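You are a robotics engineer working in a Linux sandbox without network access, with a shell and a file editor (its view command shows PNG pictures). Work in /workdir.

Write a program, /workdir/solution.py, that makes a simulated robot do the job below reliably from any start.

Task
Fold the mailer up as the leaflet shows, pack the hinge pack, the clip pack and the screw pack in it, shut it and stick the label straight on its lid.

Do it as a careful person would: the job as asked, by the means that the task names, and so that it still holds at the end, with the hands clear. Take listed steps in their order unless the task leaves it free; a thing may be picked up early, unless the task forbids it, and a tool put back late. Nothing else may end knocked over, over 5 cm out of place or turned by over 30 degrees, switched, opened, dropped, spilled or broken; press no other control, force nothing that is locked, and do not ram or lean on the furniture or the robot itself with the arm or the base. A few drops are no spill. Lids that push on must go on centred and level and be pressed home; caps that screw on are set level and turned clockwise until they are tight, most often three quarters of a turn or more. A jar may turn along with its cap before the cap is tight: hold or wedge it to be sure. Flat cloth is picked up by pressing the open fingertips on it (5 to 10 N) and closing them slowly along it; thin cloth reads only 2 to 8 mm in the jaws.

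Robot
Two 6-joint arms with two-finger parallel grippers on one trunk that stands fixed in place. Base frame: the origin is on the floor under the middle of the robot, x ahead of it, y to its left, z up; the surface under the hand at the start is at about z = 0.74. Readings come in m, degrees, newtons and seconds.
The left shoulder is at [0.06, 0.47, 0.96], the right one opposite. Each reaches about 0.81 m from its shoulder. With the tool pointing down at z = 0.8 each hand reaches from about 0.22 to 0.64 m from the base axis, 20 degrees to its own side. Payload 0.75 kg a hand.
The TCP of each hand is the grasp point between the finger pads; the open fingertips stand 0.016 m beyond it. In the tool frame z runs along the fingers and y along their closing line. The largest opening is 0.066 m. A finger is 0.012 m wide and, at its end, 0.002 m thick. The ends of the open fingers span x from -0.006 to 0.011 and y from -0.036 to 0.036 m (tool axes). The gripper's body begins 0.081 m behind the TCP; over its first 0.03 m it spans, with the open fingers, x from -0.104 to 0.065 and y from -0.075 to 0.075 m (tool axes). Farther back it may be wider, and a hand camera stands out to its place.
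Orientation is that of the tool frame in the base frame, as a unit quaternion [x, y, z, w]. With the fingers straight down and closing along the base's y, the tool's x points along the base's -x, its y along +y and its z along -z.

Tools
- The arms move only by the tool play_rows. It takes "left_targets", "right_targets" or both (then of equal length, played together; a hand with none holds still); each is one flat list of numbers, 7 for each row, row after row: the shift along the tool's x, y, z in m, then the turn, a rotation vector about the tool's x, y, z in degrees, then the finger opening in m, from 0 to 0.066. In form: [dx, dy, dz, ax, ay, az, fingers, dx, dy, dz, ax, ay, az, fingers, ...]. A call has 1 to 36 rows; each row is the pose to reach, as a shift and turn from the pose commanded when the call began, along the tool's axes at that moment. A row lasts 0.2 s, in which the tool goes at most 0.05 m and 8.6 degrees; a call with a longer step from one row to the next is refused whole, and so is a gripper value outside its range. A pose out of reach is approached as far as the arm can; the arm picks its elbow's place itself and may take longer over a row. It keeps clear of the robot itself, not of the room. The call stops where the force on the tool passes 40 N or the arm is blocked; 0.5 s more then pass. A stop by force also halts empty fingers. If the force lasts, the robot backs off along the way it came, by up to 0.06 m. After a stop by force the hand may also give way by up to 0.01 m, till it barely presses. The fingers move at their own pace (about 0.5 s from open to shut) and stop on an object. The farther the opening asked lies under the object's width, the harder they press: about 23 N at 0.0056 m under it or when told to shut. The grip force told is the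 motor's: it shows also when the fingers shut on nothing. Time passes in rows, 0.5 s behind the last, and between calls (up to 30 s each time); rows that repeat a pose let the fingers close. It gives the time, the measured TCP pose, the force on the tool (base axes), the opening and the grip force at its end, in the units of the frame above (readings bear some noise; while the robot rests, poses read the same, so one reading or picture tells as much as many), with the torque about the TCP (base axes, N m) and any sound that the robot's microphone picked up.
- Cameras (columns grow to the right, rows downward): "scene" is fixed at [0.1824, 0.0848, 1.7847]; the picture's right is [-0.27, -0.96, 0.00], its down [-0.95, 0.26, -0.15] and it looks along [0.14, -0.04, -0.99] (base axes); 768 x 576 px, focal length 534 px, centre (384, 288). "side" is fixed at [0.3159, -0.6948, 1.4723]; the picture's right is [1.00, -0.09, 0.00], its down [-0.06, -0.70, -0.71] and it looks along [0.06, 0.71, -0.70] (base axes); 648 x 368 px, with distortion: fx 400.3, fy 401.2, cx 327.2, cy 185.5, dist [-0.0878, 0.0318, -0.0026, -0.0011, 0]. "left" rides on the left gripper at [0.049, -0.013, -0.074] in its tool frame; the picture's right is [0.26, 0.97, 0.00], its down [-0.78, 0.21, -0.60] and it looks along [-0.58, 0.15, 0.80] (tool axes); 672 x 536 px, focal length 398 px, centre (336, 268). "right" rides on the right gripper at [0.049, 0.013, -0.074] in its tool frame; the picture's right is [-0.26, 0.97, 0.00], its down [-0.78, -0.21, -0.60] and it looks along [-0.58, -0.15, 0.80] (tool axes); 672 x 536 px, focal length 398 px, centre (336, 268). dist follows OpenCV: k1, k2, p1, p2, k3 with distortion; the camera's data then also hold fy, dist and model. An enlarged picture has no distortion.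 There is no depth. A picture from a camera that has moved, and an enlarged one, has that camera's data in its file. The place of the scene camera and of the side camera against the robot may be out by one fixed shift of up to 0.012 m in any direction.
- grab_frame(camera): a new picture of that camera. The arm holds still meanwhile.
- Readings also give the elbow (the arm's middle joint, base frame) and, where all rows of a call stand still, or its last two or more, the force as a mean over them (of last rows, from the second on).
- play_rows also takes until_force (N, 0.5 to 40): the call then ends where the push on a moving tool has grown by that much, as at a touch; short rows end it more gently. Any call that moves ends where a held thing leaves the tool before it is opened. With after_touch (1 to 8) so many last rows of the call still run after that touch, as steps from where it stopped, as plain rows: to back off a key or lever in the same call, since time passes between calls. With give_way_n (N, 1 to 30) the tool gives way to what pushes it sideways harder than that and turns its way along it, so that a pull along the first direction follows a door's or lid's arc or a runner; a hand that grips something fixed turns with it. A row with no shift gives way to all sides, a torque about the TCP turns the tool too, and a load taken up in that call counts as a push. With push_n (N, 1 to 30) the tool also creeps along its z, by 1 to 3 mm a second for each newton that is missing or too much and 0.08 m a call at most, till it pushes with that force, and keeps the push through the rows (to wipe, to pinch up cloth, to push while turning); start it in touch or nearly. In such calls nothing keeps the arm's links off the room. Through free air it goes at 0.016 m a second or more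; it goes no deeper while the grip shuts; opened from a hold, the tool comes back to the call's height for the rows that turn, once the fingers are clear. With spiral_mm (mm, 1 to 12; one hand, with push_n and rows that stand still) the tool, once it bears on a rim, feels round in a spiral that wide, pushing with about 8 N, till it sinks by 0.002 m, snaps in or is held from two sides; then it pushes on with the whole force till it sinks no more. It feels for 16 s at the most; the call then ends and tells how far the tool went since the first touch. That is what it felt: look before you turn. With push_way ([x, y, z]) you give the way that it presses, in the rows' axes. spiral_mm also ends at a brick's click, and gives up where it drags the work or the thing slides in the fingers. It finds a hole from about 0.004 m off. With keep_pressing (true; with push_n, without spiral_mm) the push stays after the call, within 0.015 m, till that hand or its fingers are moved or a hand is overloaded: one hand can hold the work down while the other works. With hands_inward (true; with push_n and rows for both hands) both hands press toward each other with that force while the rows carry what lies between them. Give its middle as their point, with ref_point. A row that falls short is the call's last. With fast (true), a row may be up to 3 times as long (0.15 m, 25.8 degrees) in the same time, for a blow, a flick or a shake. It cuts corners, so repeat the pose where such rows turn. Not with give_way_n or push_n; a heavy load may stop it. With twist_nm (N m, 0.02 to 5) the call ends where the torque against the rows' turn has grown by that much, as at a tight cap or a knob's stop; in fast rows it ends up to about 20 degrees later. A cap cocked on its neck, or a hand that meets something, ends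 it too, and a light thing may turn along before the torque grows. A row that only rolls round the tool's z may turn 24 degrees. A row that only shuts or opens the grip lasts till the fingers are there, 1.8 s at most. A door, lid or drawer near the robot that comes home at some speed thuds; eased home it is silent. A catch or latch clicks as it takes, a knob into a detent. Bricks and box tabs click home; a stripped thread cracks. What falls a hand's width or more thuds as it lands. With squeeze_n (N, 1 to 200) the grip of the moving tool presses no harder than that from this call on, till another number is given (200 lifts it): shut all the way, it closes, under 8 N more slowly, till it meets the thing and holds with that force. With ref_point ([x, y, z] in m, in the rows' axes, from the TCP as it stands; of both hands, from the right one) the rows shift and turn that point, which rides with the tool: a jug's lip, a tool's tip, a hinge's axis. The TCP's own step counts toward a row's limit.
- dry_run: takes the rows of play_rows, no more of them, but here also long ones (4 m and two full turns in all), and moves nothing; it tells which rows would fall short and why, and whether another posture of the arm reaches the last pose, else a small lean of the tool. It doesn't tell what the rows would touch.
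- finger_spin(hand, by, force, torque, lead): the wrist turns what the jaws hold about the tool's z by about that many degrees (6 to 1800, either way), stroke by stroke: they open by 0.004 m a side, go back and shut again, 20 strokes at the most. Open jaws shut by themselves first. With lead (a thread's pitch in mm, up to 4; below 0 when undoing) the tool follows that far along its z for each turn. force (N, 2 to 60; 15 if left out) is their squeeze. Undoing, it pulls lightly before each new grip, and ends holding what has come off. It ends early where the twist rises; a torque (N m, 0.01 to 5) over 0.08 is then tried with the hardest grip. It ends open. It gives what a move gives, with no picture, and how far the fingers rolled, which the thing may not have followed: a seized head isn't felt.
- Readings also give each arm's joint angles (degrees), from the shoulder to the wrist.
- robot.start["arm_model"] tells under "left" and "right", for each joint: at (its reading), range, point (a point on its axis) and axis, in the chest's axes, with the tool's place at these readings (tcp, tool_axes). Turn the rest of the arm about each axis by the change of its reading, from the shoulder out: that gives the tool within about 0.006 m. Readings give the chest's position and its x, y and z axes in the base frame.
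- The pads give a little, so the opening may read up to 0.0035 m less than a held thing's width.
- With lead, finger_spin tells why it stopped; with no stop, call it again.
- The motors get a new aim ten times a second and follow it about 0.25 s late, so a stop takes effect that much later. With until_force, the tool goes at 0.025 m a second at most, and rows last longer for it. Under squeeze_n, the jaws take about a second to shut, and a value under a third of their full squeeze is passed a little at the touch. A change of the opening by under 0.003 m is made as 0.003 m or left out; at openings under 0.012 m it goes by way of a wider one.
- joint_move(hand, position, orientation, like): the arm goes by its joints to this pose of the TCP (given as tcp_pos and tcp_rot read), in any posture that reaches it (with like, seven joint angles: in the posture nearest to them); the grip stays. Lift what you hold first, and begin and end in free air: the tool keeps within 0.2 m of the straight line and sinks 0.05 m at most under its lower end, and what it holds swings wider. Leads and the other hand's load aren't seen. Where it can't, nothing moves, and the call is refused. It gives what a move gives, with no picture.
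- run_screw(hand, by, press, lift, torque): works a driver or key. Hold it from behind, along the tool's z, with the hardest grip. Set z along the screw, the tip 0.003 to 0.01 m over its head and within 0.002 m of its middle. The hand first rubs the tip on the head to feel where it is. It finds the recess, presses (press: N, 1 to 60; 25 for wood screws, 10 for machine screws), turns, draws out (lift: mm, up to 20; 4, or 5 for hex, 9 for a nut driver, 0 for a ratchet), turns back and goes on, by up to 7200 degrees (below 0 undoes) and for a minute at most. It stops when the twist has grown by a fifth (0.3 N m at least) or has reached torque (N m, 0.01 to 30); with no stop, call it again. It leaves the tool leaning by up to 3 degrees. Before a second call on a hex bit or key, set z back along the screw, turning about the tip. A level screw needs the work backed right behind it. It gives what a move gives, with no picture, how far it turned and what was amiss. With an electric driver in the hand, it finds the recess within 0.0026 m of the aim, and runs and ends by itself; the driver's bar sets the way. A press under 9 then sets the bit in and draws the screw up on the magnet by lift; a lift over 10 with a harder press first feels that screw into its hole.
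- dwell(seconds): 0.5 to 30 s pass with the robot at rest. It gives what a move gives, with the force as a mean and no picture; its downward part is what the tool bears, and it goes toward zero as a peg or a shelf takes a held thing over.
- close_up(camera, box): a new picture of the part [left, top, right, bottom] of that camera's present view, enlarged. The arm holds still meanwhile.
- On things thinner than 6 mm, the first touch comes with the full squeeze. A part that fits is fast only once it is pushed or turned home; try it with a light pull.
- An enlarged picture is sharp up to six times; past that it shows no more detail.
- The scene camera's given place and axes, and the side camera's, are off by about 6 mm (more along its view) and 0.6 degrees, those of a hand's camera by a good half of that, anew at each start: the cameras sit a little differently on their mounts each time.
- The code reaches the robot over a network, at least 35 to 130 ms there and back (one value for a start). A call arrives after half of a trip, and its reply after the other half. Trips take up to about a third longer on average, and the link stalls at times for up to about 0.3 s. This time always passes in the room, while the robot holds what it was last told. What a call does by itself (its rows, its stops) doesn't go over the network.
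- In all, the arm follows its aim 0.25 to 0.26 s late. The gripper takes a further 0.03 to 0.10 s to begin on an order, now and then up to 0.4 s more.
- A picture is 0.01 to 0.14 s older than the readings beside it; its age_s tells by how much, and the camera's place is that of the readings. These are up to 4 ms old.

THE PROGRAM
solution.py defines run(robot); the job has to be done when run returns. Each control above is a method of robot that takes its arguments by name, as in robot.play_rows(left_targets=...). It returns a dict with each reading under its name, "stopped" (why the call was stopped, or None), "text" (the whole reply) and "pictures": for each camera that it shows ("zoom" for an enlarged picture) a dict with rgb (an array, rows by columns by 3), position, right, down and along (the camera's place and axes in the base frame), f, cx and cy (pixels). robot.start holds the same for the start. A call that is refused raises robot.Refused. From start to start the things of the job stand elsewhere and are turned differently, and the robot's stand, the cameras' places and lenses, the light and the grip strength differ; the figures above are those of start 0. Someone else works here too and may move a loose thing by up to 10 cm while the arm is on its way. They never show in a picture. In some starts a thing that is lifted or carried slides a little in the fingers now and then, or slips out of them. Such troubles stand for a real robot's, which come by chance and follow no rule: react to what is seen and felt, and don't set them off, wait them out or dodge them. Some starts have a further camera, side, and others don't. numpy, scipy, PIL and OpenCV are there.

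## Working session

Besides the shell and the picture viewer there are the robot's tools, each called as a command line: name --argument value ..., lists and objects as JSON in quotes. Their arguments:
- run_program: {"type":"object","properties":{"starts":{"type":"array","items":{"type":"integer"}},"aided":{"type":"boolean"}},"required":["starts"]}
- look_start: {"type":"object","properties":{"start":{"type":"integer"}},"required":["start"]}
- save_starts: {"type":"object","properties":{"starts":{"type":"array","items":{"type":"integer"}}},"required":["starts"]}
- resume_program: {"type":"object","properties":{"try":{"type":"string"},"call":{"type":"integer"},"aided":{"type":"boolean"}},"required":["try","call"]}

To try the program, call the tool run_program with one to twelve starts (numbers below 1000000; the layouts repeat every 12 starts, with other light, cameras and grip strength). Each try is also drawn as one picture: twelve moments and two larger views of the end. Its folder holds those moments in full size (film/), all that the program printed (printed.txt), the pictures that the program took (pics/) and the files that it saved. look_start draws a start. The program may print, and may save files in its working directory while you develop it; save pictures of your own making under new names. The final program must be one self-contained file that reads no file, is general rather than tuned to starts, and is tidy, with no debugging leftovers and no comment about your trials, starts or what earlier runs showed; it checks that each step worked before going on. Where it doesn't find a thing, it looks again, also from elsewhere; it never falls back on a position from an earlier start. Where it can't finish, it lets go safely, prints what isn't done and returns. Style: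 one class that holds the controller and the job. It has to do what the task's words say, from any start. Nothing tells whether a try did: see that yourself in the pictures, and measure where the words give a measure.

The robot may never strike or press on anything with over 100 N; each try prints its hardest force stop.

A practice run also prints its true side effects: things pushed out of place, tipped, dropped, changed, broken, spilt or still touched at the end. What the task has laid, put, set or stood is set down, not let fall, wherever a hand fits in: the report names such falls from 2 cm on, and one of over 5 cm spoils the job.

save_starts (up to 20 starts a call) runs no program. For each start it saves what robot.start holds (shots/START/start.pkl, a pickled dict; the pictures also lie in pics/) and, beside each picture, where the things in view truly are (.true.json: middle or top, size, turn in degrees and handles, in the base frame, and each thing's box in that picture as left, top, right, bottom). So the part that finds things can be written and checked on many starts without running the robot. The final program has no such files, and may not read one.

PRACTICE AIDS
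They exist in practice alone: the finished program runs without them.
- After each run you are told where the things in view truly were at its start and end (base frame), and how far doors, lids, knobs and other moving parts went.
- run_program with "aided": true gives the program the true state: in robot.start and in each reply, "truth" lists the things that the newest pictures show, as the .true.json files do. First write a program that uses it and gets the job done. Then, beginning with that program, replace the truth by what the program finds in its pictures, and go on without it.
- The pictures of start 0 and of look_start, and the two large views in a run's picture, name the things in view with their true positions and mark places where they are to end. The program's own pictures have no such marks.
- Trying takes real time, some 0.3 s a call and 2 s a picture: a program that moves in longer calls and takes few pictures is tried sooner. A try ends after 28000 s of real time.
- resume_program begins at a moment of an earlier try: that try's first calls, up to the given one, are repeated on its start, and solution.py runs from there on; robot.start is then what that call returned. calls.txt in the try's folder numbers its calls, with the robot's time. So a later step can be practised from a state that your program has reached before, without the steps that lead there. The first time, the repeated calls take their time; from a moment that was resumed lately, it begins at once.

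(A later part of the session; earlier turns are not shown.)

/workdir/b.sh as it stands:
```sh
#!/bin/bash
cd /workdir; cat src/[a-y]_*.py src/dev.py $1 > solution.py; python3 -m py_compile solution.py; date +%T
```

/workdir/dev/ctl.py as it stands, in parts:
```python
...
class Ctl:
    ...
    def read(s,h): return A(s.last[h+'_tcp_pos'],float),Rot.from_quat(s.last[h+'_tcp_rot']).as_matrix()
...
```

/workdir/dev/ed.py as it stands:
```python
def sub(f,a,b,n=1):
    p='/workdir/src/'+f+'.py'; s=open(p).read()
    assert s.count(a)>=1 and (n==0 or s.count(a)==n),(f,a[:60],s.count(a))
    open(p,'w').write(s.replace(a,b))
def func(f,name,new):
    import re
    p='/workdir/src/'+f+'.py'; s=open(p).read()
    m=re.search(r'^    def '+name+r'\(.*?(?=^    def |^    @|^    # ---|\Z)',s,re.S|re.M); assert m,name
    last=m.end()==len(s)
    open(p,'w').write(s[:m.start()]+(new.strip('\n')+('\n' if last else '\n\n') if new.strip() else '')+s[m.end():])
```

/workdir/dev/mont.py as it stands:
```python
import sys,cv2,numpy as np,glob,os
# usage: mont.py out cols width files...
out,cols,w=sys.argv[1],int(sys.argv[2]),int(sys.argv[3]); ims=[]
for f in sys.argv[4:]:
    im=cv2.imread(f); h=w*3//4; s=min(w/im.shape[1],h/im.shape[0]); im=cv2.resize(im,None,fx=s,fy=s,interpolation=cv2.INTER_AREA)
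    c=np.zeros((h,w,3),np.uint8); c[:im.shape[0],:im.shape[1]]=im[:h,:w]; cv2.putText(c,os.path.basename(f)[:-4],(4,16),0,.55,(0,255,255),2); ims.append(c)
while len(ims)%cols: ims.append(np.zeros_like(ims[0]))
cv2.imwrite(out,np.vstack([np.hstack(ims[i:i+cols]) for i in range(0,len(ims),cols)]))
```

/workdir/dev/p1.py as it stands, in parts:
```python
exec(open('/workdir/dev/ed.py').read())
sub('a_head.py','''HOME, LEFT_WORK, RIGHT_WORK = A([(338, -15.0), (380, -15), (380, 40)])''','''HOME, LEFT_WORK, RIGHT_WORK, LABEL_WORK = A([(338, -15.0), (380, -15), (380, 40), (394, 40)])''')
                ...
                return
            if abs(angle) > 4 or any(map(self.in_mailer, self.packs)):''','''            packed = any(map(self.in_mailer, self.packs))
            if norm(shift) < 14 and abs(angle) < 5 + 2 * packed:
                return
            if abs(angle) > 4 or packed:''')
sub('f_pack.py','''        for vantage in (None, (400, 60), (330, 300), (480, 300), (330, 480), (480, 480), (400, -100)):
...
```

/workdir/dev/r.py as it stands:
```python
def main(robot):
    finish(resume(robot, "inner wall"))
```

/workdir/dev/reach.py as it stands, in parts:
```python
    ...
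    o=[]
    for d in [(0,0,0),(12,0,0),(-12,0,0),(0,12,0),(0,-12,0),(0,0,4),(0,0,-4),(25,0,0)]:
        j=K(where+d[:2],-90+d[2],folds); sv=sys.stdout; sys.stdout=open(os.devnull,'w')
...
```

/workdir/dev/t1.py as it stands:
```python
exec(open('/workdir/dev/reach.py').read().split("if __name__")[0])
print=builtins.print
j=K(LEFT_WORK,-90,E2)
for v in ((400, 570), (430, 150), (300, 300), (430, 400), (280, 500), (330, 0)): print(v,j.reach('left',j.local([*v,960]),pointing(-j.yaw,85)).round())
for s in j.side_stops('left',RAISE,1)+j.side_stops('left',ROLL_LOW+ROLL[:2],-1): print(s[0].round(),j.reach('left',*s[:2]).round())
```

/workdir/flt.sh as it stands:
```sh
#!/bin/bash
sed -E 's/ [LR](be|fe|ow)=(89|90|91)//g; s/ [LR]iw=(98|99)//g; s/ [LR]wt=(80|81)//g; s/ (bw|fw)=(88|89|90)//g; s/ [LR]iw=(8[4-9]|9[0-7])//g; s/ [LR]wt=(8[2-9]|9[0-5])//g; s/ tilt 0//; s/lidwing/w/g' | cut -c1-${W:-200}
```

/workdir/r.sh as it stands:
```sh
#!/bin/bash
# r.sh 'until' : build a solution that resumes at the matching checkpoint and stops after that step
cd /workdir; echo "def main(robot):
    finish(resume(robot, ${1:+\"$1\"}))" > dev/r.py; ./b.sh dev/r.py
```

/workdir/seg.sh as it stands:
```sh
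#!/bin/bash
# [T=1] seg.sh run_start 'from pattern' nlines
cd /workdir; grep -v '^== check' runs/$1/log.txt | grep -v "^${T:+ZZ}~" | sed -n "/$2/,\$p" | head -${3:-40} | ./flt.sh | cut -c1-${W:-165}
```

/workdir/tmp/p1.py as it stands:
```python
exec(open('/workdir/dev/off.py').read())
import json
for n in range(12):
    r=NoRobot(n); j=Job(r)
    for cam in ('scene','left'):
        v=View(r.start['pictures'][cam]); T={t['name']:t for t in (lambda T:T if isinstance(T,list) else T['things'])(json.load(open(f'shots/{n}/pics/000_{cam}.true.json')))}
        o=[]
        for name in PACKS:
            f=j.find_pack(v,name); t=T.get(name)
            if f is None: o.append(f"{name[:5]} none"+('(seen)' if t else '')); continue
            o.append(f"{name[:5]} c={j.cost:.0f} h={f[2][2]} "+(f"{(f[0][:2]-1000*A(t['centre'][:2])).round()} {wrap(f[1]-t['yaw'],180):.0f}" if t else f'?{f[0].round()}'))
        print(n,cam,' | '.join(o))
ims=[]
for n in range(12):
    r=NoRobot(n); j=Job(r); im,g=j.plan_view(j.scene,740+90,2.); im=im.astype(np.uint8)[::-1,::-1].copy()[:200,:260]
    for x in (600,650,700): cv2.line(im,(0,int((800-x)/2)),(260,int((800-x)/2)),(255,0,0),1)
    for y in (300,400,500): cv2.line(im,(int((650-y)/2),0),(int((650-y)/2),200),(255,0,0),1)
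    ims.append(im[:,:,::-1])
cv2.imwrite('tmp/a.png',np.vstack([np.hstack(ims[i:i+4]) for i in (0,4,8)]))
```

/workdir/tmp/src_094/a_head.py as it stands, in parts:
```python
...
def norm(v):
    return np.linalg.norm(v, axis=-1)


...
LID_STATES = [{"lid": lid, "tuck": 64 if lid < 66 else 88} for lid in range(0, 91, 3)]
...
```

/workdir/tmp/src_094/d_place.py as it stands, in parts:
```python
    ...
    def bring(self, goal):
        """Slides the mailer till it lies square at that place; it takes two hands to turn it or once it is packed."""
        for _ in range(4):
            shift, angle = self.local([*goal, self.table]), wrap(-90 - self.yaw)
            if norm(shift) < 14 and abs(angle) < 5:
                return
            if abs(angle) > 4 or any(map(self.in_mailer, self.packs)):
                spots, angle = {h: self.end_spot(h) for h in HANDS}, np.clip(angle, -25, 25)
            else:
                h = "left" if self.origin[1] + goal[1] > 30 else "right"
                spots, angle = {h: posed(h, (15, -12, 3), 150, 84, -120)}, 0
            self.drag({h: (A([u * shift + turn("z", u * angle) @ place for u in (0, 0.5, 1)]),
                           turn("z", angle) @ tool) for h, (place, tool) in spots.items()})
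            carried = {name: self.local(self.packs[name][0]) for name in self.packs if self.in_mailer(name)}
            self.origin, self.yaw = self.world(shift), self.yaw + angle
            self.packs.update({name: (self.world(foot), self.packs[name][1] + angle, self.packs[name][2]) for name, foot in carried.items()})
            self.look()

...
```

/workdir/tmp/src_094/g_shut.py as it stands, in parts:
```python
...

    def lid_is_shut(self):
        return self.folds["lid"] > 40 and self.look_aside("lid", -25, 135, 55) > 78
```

```bash
cd /workdir && sed -i -E "s/^(sub|func)\('([a-z_]+)\.py'/\1('\2'/" dev/p1.py && python3 dev/p1.py && sed -i "s/^STEPS={/STEPS={'low':(LEFT_WORK,{**E2,**side_folds(-1,(50,33,74))},held('right',lambda j:j.close_side('left',0))),'lowR':(RIGHT_WORK,{**L,**side_folds(1,(50,33,74))},held('left',lambda j:j.close_side('right',0))),'dab':(LABEL_WORK,T,lambda j:j.dab_label('left')),/" dev/reach.py && sed -i 's/(0,0,4),(0,0,-4),(25,0,0)/(0,0,5),(0,0,-5),(10,10,7),(10,-10,-7)/' dev/reach.py && python3 dev/reach.py low lowR dab sideL sideR tuck wingL wingR shut; python3 dev/t1.py | tail -7; cat dev/vfit.py; ls runs/094_start6/g09*; cd runs/094_start6;  python3 ../../dev/mont.py ../../tmp/a.png 3 640 $(ls s*_lid.png | tail -5) 
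```

```text
low     57/30/ 8  51/31/ 5  62/29/10  59/30/ 9  55/30/ 6  68/28/13  39/31/ 1  71/27/14  35/30/ 0
lowR    51/32/ 5  45/33/ 2  57/30/ 7  48/33/ 3  54/31/ 6  36/35/ 0  64/29/11  35/38/ 0  66/29/12
dab     44/64/15  39/65/13  49/63/17  50/62/18  37/66/12  44/65/15  44/62/15  45/65/16  33/64/11
sideL   57/29/ 8  51/30/ 5  62/28/10  59/28/ 9  55/29/ 6  68/25/13  39/31/ 1  71/25/14  35/30/ 0
sideR   51/30/ 5  45/31/ 2  57/29/ 7  48/30/ 3  54/29/ 6  36/33/ 0  64/26/11  35/36/ 0  66/26/12
tuck   100/41/22  97/42/23 103/41/20 102/43/23  99/40/20 106/38/13  94/45/26 107/38/12  88/46/25
wingL   63/45/15  61/44/15  65/45/13  58/46/14  68/43/15  65/45/13  56/45/10  59/45/12  42/44/ 5
wingR   63/36/14  58/35/12  68/37/11  62/34/13  65/37/15  46/36/ 7  77/36/ 1  33/35/ 0    FAIL  
shut    48/32/21  43/32/23  53/32/19  53/31/22  43/33/20  52/35/26  45/28/16  53/35/28  32/27/15
[-40. -18.  58.] [  52.   35.   91.   15.   36. -140.]
[-131.  -16.  108.] [  44.   19.  107.   19.   37. -150.]
[-109.  -16.   52.] [  46.   28.  105.   22.   30. -152.]
[-91. -16.  53.] [  48.   30.  102.   20.   31. -149.]
[-75. -16.  56.] [  49.   31.   98.   18.   33. -145.]
[-77. -16.  57.] [  49.   31.   99.   19.   33. -146.]
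[-81. -17.  53.] [  51.   32.   94.    8.   39. -135.]
# usage: vfit.py glob  -- refit gallery pictures
exec(open('/workdir/dev/geo.py').read())
import glob,time
def overlay(j,v,crop=True):
    st={**j.folds,'x':j.origin[0],'y':j.origin[1],'yaw':j.yaw}; im=j.sketch(v,st); o=v.rgb[:,:,::-1].copy()
    e=cv2.morphologyEx((im>0).astype(np.uint8),cv2.MORPH_GRADIENT,np.ones((2,2),np.uint8))>0
    o[e]=(o[e]*.3+A([0,180,0])).astype(np.uint8); o[im==2]=(o[im==2]*.6+A([100,0,100])).astype(np.uint8); return o
J.hidden=lambda v: d['hid'] if 'hid' in d else np.zeros(v.rgb.shape[:2],np.uint8)
if __name__=='__main__':
  ims=[]
  for f in [f for g in sys.argv[1:] for f in sorted(glob.glob('/workdir/runs/'+g))]:
    d=undump(f); J.origin,J.yaw,J.folds,J.table=d['origin'],d['yaw'],dict(d['folds']),d['table']; t=time.time()
    q=J.fit(d['view'],d.get('doubt',('back',)))
    m=d['T']['mailer']
    print(f[14:],f'{time.time()-t:.1f}s q={q:.3f}',(J.origin-1000*A(m['centre']))[:2].round(1),round(J.yaw-m['yaw'],1),' '.join(f"{nm(k)}={a:.0f}({d['true'].get(k,np.nan):.0f})" for k,a in J.folds.items() if abs(a)>.9 or abs(d['true'].get(k,0))>1.5))
    ims.append(cv2.resize(overlay(J,d['view']),(640,480),interpolation=cv2.INTER_AREA))
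  sheet(ims[-4:],2)
runs/094_start6/g096_lid.pkl
runs/094_start6/g097_lid.pkl
runs/094_start6/g098_look.pkl
runs/094_start6/g099_look.pkl
```

View /workdir/tmp/a.png

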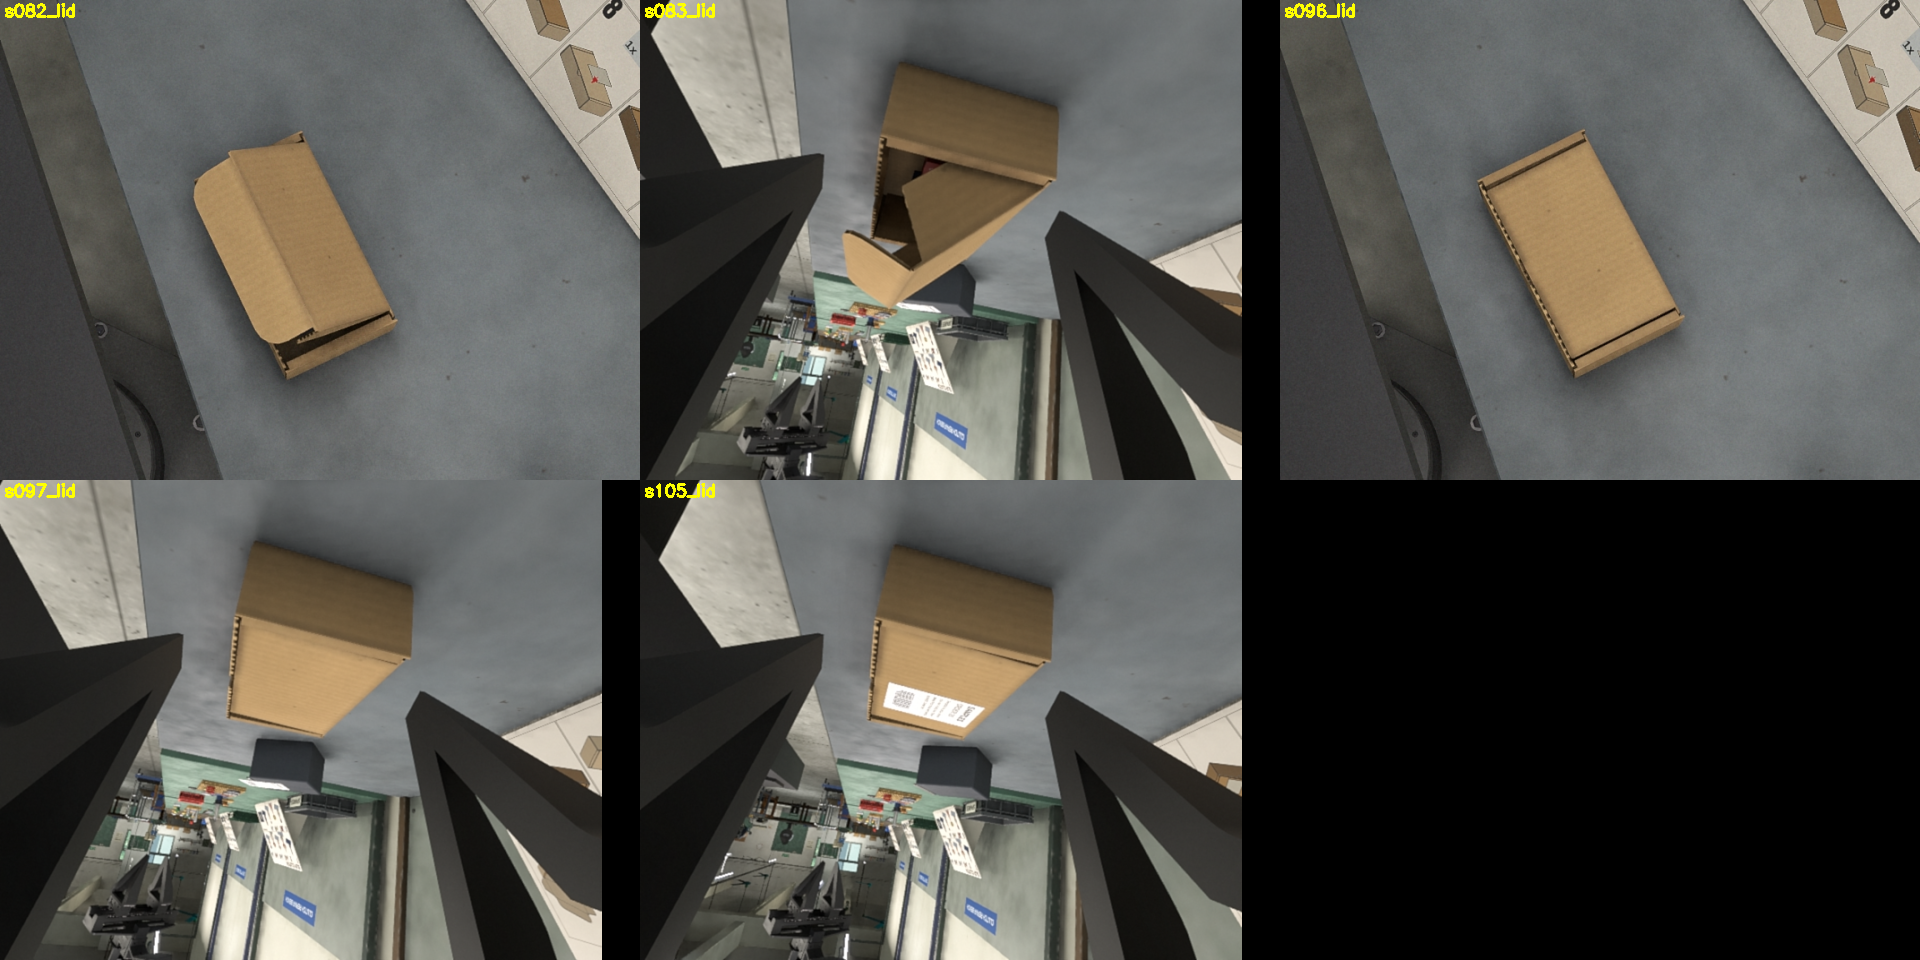

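```bash
cd /workdir && python3 - <<'E'
exec(open('/workdir/dev/ed.py').read())
sub('d_place','''            packed = any(map(self.in_mailer, self.packs))
            if norm(shift) < 14 and abs(angle) < 5 + 2 * packed:
                return
            if abs(angle) > 4 or packed:''','''            if norm(shift) < 14 and abs(angle) < 5:
                return
            if abs(angle) > 4 or any(map(self.in_mailer, self.packs)):''')
sub('g_shut','''    def lid_is_shut(self):
''','''    def lid_is_shut(self):
        self.folds.update(LID_STATES[-1])
''')
E
./r.sh 'left inner wall'
```

```text
14:39:11
```

resume_program --try "094_start9" --call 664 --aided true

```text
start 9: the program ran to its end; ended at 1302 s after 151 calls; force stops 0; side effects: none; picture: runs/095_start9/film.png
truly, at the start (base frame, m): mailer middle [0.315, -0.093, 0.741], turned -113.0 degrees; hinge pack middle [0.574, 0.249, 0.748], turned 100.0 degrees; mailer inside top [0.319, -0.094, 0.743], turned -113.0 degrees; clip pack middle [0.352, 0.274, 0.748], turned 154.0 degrees; screw pack middle [0.239, 0.28, 0.748], turned -44.0 degrees; label middle [0.536, -0.411, 0.815], turned -113.0 degrees; mailer left inner wall middle [0.389, 0.079, 0.741], turned to 0.0 degrees (shut 90.0, open 0.0); mailer left wall top middle [0.377, 0.052, 0.741], turned to 0.0 degrees (shut 90.0, open 0.0); mailer left front ear middle [0.288, 0.048, 0.741], turned to -0.0 degrees (shut 90.0, open 0.0); mailer left outer wall middle [0.365, 0.023, 0.741], turned to -0.0 degrees (shut 90.0, open 0.0); mailer left back ear middle [0.436, -0.015, 0.741], turned to 0.0 degrees (shut 90.0, open 0.0); mailer front wall middle [0.241, -0.061, 0.741], turned to 0.0 degrees (shut 90.0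, open 0.0); mailer right front ear middle [0.195, -0.17, 0.741], turned to -0.0 degrees (shut 90.0, open 0.0); mailer right outer wall middle [0.266, -0.209, 0.741], turned to -0.0 degrees (shut 90.0, open 0.0); mailer right wall top middle [0.254, -0.237, 0.741], turned to 0.0 degrees (shut 90.0, open 0.0); mailer back wall middle [0.39, -0.125, 0.741], turned to -0.0 degrees (shut 90.0, open 0.0)
truly, at the end (base frame, m): mailer middle [0.393, 0.044, 0.741], turned -90.0 degrees; hinge pack middle [0.398, -0.004, 0.751], turned 1.0 degrees; mailer inside top [0.397, 0.044, 0.743], turned -90.0 degrees; clip pack middle [0.4, 0.095, 0.751], turned -1.0 degrees; screw pack middle [0.397, 0.048, 0.751], turned -180.0 degrees; label middle [0.394, 0.022, 0.796], turned -91.0 degrees; mailer left wall top middle [0.393, 0.14, 0.797], turned to 80.6 degrees (shut 90.0, open 0.0); mailer left front ear middle [0.362, 0.14, 0.768], turned to 89.5 degrees (shut 90.0, open 0.0); mailer left outer wall middle [0.393, 0.143, 0.769], turned to 89.6 degrees (shut 90.0, open 0.0); label feeder middle [0.573, -0.427, 0.777], turned -113.0 degrees; mailer left inner wall middle [0.393, 0.136, 0.771], turned to 98.5 degrees (shut 90.0, open 0.0); mailer left lid wing middle [0.393, 0.13, 0.774], turned to 95.3 degrees (shut 90.0, open 0.0); mailer left back ear middle [0.422, 0.139, 0.767], turned to 89.5 degrees (shut 90.0, open 0.0); mailer lid middle [0.393, 0.044, 0.794], turned to 91.4 degrees (shut 90.0, open 0.0); mailer right wall top middle [0.393, -0.051, 0.796], turned to 93.2 degrees (shut 90.0, open 0.0); mailer front wall middle [0.338, 0.044, 0.769], turned to 89.4 degrees (shut 90.0, open 0.0)
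truly, parts that move: mailer left inner wall turns from 90 (shut) to 0 (open) degrees: 0 at the start, 0 to 106.4 on the way, 98.5 at the end; mailer left wall top turns from 90 (shut) to 0 (open) degrees: 0 at the start, 0 to 98.5 on the way, 80.6 at the end; mailer left front ear turns from 90 (shut) to 0 (open) degrees: -0 at the start, -39 to 149.3 on the way, 89.5 at the end; mailer left outer wall turns from 90 (shut) to 0 (open) degrees: -0 at the start, -0 to 90.5 on the way, 89.6 at the end; mailer left back ear turns from 90 (shut) to 0 (open) degrees: 0 at the start, -27.9 to 145.2 on the way, 89.5 at the end; mailer front wall turns from 90 (shut) to 0 (open) degrees: 0 at the start, 0 to 149.4 on the way, 89.4 at the end; mailer right front ear turns from 90 (shut) to 0 (open) degrees: -0 at the start, -39 to 164 on the way, 89.5 at the end; mailer right outer wall turns from 90 (shut) to 0 (open) degrees: -0 at the start, -0 to 90.5 on the way, 89.5 at the end
```

resume_program --try "094_start8" --call 313 --aided true

```text
start 8: the program ran to its end; ended at 868 s after 257 calls; force stops 0; side effects: none; picture: runs/096_start8/film.png
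truly, at the start (base frame, m): mailer middle [0.362, 0.045, 0.741], turned -106.0 degrees; hinge pack middle [0.403, 0.446, 0.748], turned 23.0 degrees; mailer inside top [0.365, 0.044, 0.743], turned -106.0 degrees; clip pack middle [0.505, 0.281, 0.748], turned -174.0 degrees; screw pack middle [0.555, 0.214, 0.748], turned 92.0 degrees; label middle [0.396, -0.329, 0.815], turned -90.0 degrees; mailer left inner wall middle [0.412, 0.226, 0.741], turned to 0.0 degrees (shut 90.0, open 0.0); mailer left wall top middle [0.404, 0.197, 0.741], turned to 0.0 degrees (shut 90.0, open 0.0); mailer left outer wall middle [0.395, 0.167, 0.741], turned to -0.0 degrees (shut 90.0, open 0.0); mailer left front ear middle [0.316, 0.181, 0.741], turned to -0.0 degrees (shut 90.0, open 0.0); mailer left back ear middle [0.471, 0.138, 0.741], turned to 0.0 degrees (shut 90.0, open 0.0); mailer right front ear middle [0.253, -0.047, 0.741], turned to -0.0 degrees (shut 90.0, open 0.0); mailer right outer wall middle [0.328, -0.076, 0.741], turned to -0.0 degrees (shut 90.0, open 0.0); mailer right wall top middle [0.32, -0.106, 0.741], turned to 0.0 degrees (shut 90.0, open 0.0); mailer front wall middle [0.283, 0.067, 0.741], turned to 0.0 degrees (shut 90.0, open 0.0); mailer left lid wing middle [0.547, 0.105, 0.741], turned to 0.0 degrees (shut 90.0, open 0.0)
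truly, at the end (base frame, m): mailer middle [0.372, -0.015, 0.741], turned -87.0 degrees; hinge pack middle [0.403, 0.446, 0.748], turned 23.0 degrees; mailer inside top [0.376, -0.014, 0.743], turned -87.0 degrees; clip pack middle [0.504, 0.289, 0.748], turned 176.0 degrees; screw pack middle [0.312, 0.293, 0.748], turned 92.0 degrees; label middle [0.396, -0.329, 0.815], turned -90.0 degrees; label feeder middle [0.436, -0.329, 0.777], turned -90.0 degrees; mailer right inner wall middle [0.381, -0.201, 0.742], turned to 0.0 degrees (shut 90.0, open 0.0); mailer right lid wing middle [0.438, -0.118, 0.85], turned to 0.1 degrees (shut 90.0, open 0.0); mailer right wall top middle [0.38, -0.171, 0.742], turned to -0.0 degrees (shut 90.0, open 0.0); mailer right front ear middle [0.311, -0.133, 0.767], turned to -29.9 degrees (shut 90.0, open 0.0); mailer left wall top middle [0.366, 0.122, 0.785], turned to 34.2 degrees (shut 90.0, open 0.0); mailer left lid wing middle [0.426, 0.095, 0.85], turned to 6.3 degrees (shut 90.0, open 0.0); mailer right outer wall middle [0.378, -0.14, 0.742], turned to 0.2 degrees (shut 90.0, open 0.0); mailer left inner wall middle [0.367, 0.097, 0.799], turned to 76.3 degrees (shut 90.0, open 0.0); mailer right back ear middle [0.438, -0.13, 0.767], turned to -11.0 degrees (shut 90.0, open 0.0)
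truly, parts that move: mailer left inner wall turns from 90 (shut) to 0 (open) degrees: 0 at the start, -0.5 to 138.4 on the way, 76.3 at the end; mailer left wall top turns from 90 (shut) to 0 (open) degrees: 0 at the start, -0.6 to 60.6 on the way, 34.2 at the end; mailer left outer wall turns from 90 (shut) to 0 (open) degrees: -0 at the start, -0 to 90.5 on the way, 47.1 at the end; mailer left front ear turns from 90 (shut) to 0 (open) degrees: -0 at the start, -56.7 to 147.8 on the way, 83.9 at the end; mailer left back ear turns from 90 (shut) to 0 (open) degrees: 0 at the start, -25.1 to 143.7 on the way, 83.8 at the end; mailer right front ear turns from 90 (shut) to 0 (open) degrees: -0 at the start, -56.7 to -0 on the way, -29.9 at the end; mailer right outer wall turns from 90 (shut) to 0 (open) degrees: -0 at the start, -0 to 0.2 on the way, 0.2 at the end; mailer right wall top turns from 90 (shut) to 0 (open) degrees: 0 at the start, -0.2 to 0 on the way, -0 at the end
```

```bash
cd /workdir; W=150 ./seg.sh 095_start9 '===== the right wing' 50; W=150 ./seg.sh 096_start8 '===== the left side' 60 | sed -E 's/ Rbe=-11 Rfe=-30//'
```

```text
===== the right wing 0 664 1064.5
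  #1 held box [4. 3. 1.] 0 
held t=1098.9 r p=[56.  48.8 99.7] err=[0.8 2.9 2.1] rot=[-0.1  0.3 -0.8] op=0.0
  #2  box [4. 4. 1.] 0  lid=-4 Rw=169 tuckflap=66
  #3 look box [4. 4. 1.] 0  Lw=95 lid=-1 Rw=101 tuckflap=66
     fit 0.997 [379.7  43.5] -90.1 front=90 back=88 wingR=103(101)
===== shutting the lid 0 681 1114.9
  #4 held box [4. 4. 1.] 0  lid=-1 Rw=101 tuckflap=66
  #5 tipped box [3. 3. 1.] 0  Lw=95 lid=76 Rw=101 tuckflap=66
  #6 rest box [3. 3. 2.] 0  Lw=95 lid=46 Rw=101 tuckflap=66
  #7 pinched box [3. 3. 1.] 0  Lw=95 lid=54 Rw=101 tuckflap=113
  #8 61 box [3. 3. 1.] 0  Lw=95 lid=68 Rw=101 tuckflap=114
  #9 free box [ 1. 10.  1.] -1  Lw=95 lid=70 Rw=101 tuckflap=104
  #10 70 box [ 1. 13.  1.] 0  Lw=95 lid=71 Rw=101 tuckflap=102
  #11 shut box [-0. 12.  1.] 0  Lw=95 lid=92 Rw=101 tuckflap=88
  #12 look box [3. 4. 1.] 0  Lw=95 lid=92
     fit 0.98 [388.8  46. ] -89.9 front=90(89) back=91 lid=16(92)
  #13 look box [3. 5. 1.] 0  bw=91 Lw=95 lid=92 tuckflap=88
     fit 0.907 [388.2  45.9] -89.9 front=90(89) back=91(91) lid=86(92)
  #14 look box [3. 4. 1.] 0  Lw=95 lid=92
     fit 0.989 [388.9  46.3] -89.8 front=90(89) back=91
===== the label 0 737 1189.7
label [ 533.91 -404.55  815.05 -113.01   -0.16   -0.25] 0.9891304347826086
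label [ 533.11 -404.39  816.77 -113.11   -0.83   -0.24] 1.0
  #15 look box [4. 4. 1.] 0  bw=91 lid=92 Rw=101 tuckflap=88
     fit 0.974 [389.1  46.6] -89.7 front=90(89) back=91(91)
aim [401.11  27.38 833.42 -89.14  35.16   1.02] 1.0 [ 1.1  -3.67 -0.  ] -0.598122792937005
  #16  box [4. 4. 1.] 0  bw=91 lid=92 Rw=101 tuckflap=88
  #17 look box [4. 4. 1.] 0  bw=91 lid=92 Rw=101 tuckflap=88
     fit 0.961 [389.   46.8] -89.8 front=90(89) back=91(91)
aim [397.17  26.9  832.92 -89.69  35.26   0.69] 1.0 [ 0.17  0.25 -0.  ] -0.08809628280354787
  #18  box [4. 4. 1.] 0  bw=91 lid=92 Rw=101 tuckflap=88
  #19 look box [4. 4. 1.] 0  Lw=95 lid=92
     fit 0.989 [388.8  47.5] -89.6 front=90(89) back=91
labelled (array([21.67,  1.58, 56.96]), np.float64(-0.5728755111156829)) 1.0
===== pressing the label down 0 782 1245.3
  #20 look box [4. 4. 1.] 0  Lw=95 lid=91
     fit 0.989 [388.6  48.1] -89.7 front=90(89) back=91
  #21 look box [3. 5. 1.] 0  bw=91 Lw=95 lid=91 tuckflap=88
     fit 0.921 [387.7  47.3] -89.7 front=90(89) back=91(91) lid=86(91)
  #22 look box [4. 4. 1.] 0  Lw=95 lid=91
     fit 0.982 [388.6  47.8] -89.7 front=90(89) back=91
ALL DONE
  #23 end box [4. 4. 1.] 0  Lw=95 lid=91
===== the left side wall 0 313 503.6
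  #1 held box [-5. -5.  2.] 1  bw=86 fw=92 Lfe=84 lid=1
crank 4.0 0.1 -6.8 [10.53 -7.42 -0.21]
  #2 cranked box [-4. -6.  2.] 2  fw=92 Lfe=84 Low=1 Lwt=-1
  #3 raised box [-0. -3.  2.] 0  bw=86 fw=92 Lbe=85 Lfe=84
  #4 look box [-5. -5.  2.] 1  Liw=31 Lw=12
     fit 0.893 [384.8 -23.3] -90.9 front=93 back=85 outerL=-2 topL=15(-0) innerL=16(31)
===== the left side wall 1 347 558.4
  #5 held box [-5. -5.  2.] 1  bw=85 fw=92 Lfe=84 lid=1
  #6 cranked box [-5. -5.  2.] 1  bw=85 fw=92 Liw=31 Lw=12
  #7 raised box [-5. -5.  2.] 1  Liw=101 Lwt=12
  #8 look box [-6. -5.  2.] 1  Liw=58 Lw=12 Lwt=1
     fit 0.921 [385.  -25.8] -90.8 front=90 back=85 outerL=46 topL=42(1) innerL=24(58)
===== the left inner wall 0 371 596.1
  #9 held box [-6. -5.  2.] 1  bw=85 Lfe=86 lid=1
nudged t=611.1 l p=[-71.7  51.6  71.3] err=[-1.7  3.1  1.9] rot=[0.5 0.1 0.2] op=0.0
  #10  box [-6. -7.  2.] 2  Lbe=88 Liw=58 Lw=-1 Lwt=1
tip [-117.91    0.     96.96]
  #11 rolled box [-5. -6.  2.] 2  Lbe=92 Lfe=93 Liw=107 Lwt=10
  #12 down box [-5. -6.  2.] 2  Liw=138 Lwt=15
  #13 pinched box [-5. -6.  2.] 2  Liw=122 Lwt=58
  #14 pushed box [-5. -6.  2.] 2  Liw=119 Lwt=60
  #15 locked box [-5. -6.  2.] 2  Lbe=85 Lfe=85 Lw=6 Low=49 Lwt=35
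clicks 0
  #16 look box [-6. -5.  2.] 1  Liw=76 Lw=6 Lwt=32
     fit 0.9 [385.  -27.5] -90.0 front=89 back=85 outerL=46 topL=38(32) innerL=71(76)
===== the left inner wall 1 413 654.9
  #17 held box [-6. -5.  2.] 1  bw=86 Lfe=85
nudged t=673.0 l p=[-71.5  51.7  72. ] err=[-1.5  3.3  2.6] rot=[ 0.3 -0.   0.5] op=0.0
  #18  box [-6. -6.  2.] 2  Lbe=88 Liw=76 Lw=2 Lwt=32
tip [-88.94   0.    70.01]
  #19 rolled box [-6. -6.  2.] 2  Liw=82 Low=86 Lwt=34
  #20 down box [-6. -6.  2.] 2  Liw=115 Lwt=45
STOP 439 stopped in row 2 (left hand): the held thing left the tool; the commanded pose is now the measured one
STOP 441 stopped in row 2 (left hand): the held thing left the tool; the commanded pose is now the measured one
  #21 pinched box [-6. -5.  2.] 1  Liw=120 Lwt=59
  #22 pushed box [-6. -5.  2.] 1  Liw=119 Lwt=60
  #23 locked box [-5. -5.  2.] 1  Lbe=85 Lfe=85 Lw=6 Low=49 Lwt=36
clicks 0
  #24 look box [-5. -5.  2.] 1  Liw=76 Lw=6 Lwt=34
     fit 0.904 [385.7 -28.4] -89.5 front=89 back=85 outerL=46 topL=38(34) innerL=73(76)
===== the left inner wall 2 462 721.0
  #25 look box [-5. -5.  2.] 1  Liw=76 Lw=6 Lwt=34
     fit 0.901 [379.8 -17.7] -89.9 front=89 back=83
  #26 held box [-5. -5.  2.] 1  bw=84 Lfe=84
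nudged t=757.0 l p=[-71.3  51.   70.7] err=[-1.3  2.6  1.3] rot=[0.6 0.1 0.3] op=0.0
  #27  box [-6. -7.  2.] 2  Lbe=88 Liw=76 Lw=2 Lwt=34
tip [-88.62   0.    69.12]
  #28 rolled box [-6. -7.  2.] 2  Liw=81 Low=84 Lwt=34
  #29 down box [-6. -7.  2.] 2  Liw=114 Lwt=46
STOP 500 stopped in row 2 (left hand): the held thing left the tool; the commanded pose is now the measured one
STOP 502 stopped in row 2 (left hand): the held thing left the tool; the commanded pose is now the measured one
  #30 pinched box [-5. -6.  2.] 2  Liw=121 Lwt=59
  #31 pushed box [-5. -6.  2.] 2  Liw=119 Lwt=61
  #32 locked box [-5. -7.  2.] 2  Lbe=84 Lfe=84 Lw=6 Low=50 Lwt=36 Rfe=-30
clicks 0
  #33 look box [-5. -5.  2.] 1  Liw=76 Lw=6 Lwt=34
     fit 0.896 [378.8 -17.9] -89.0 front=88 back=85 outerL=47 topL=38(34) innerL=73(76)
===== the left inner wall 3 523 804.3
  #34 held box [-5. -5.  2.] 1  bw=87 Lfe=84
```

```bash
cd /workdir; wc -l src/*; ls
```

```text
   353 src/a_head.py
   260 src/b_ctl.py
   200 src/c_cal.py
   164 src/c_see.py
   131 src/d_place.py
   139 src/dev.py
   217 src/e_fold.py
   167 src/f_pack.py
   111 src/g_shut.py
   121 src/h_label.py
    69 src/i_job.py
  1932 total
__pycache__
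b.sh
dev
flt.sh
lr.sh
mk.sh
pic.sh
pics
r.sh
runs
seg.sh
shots
sm.sh
solution.py
src
start0
tmp
```

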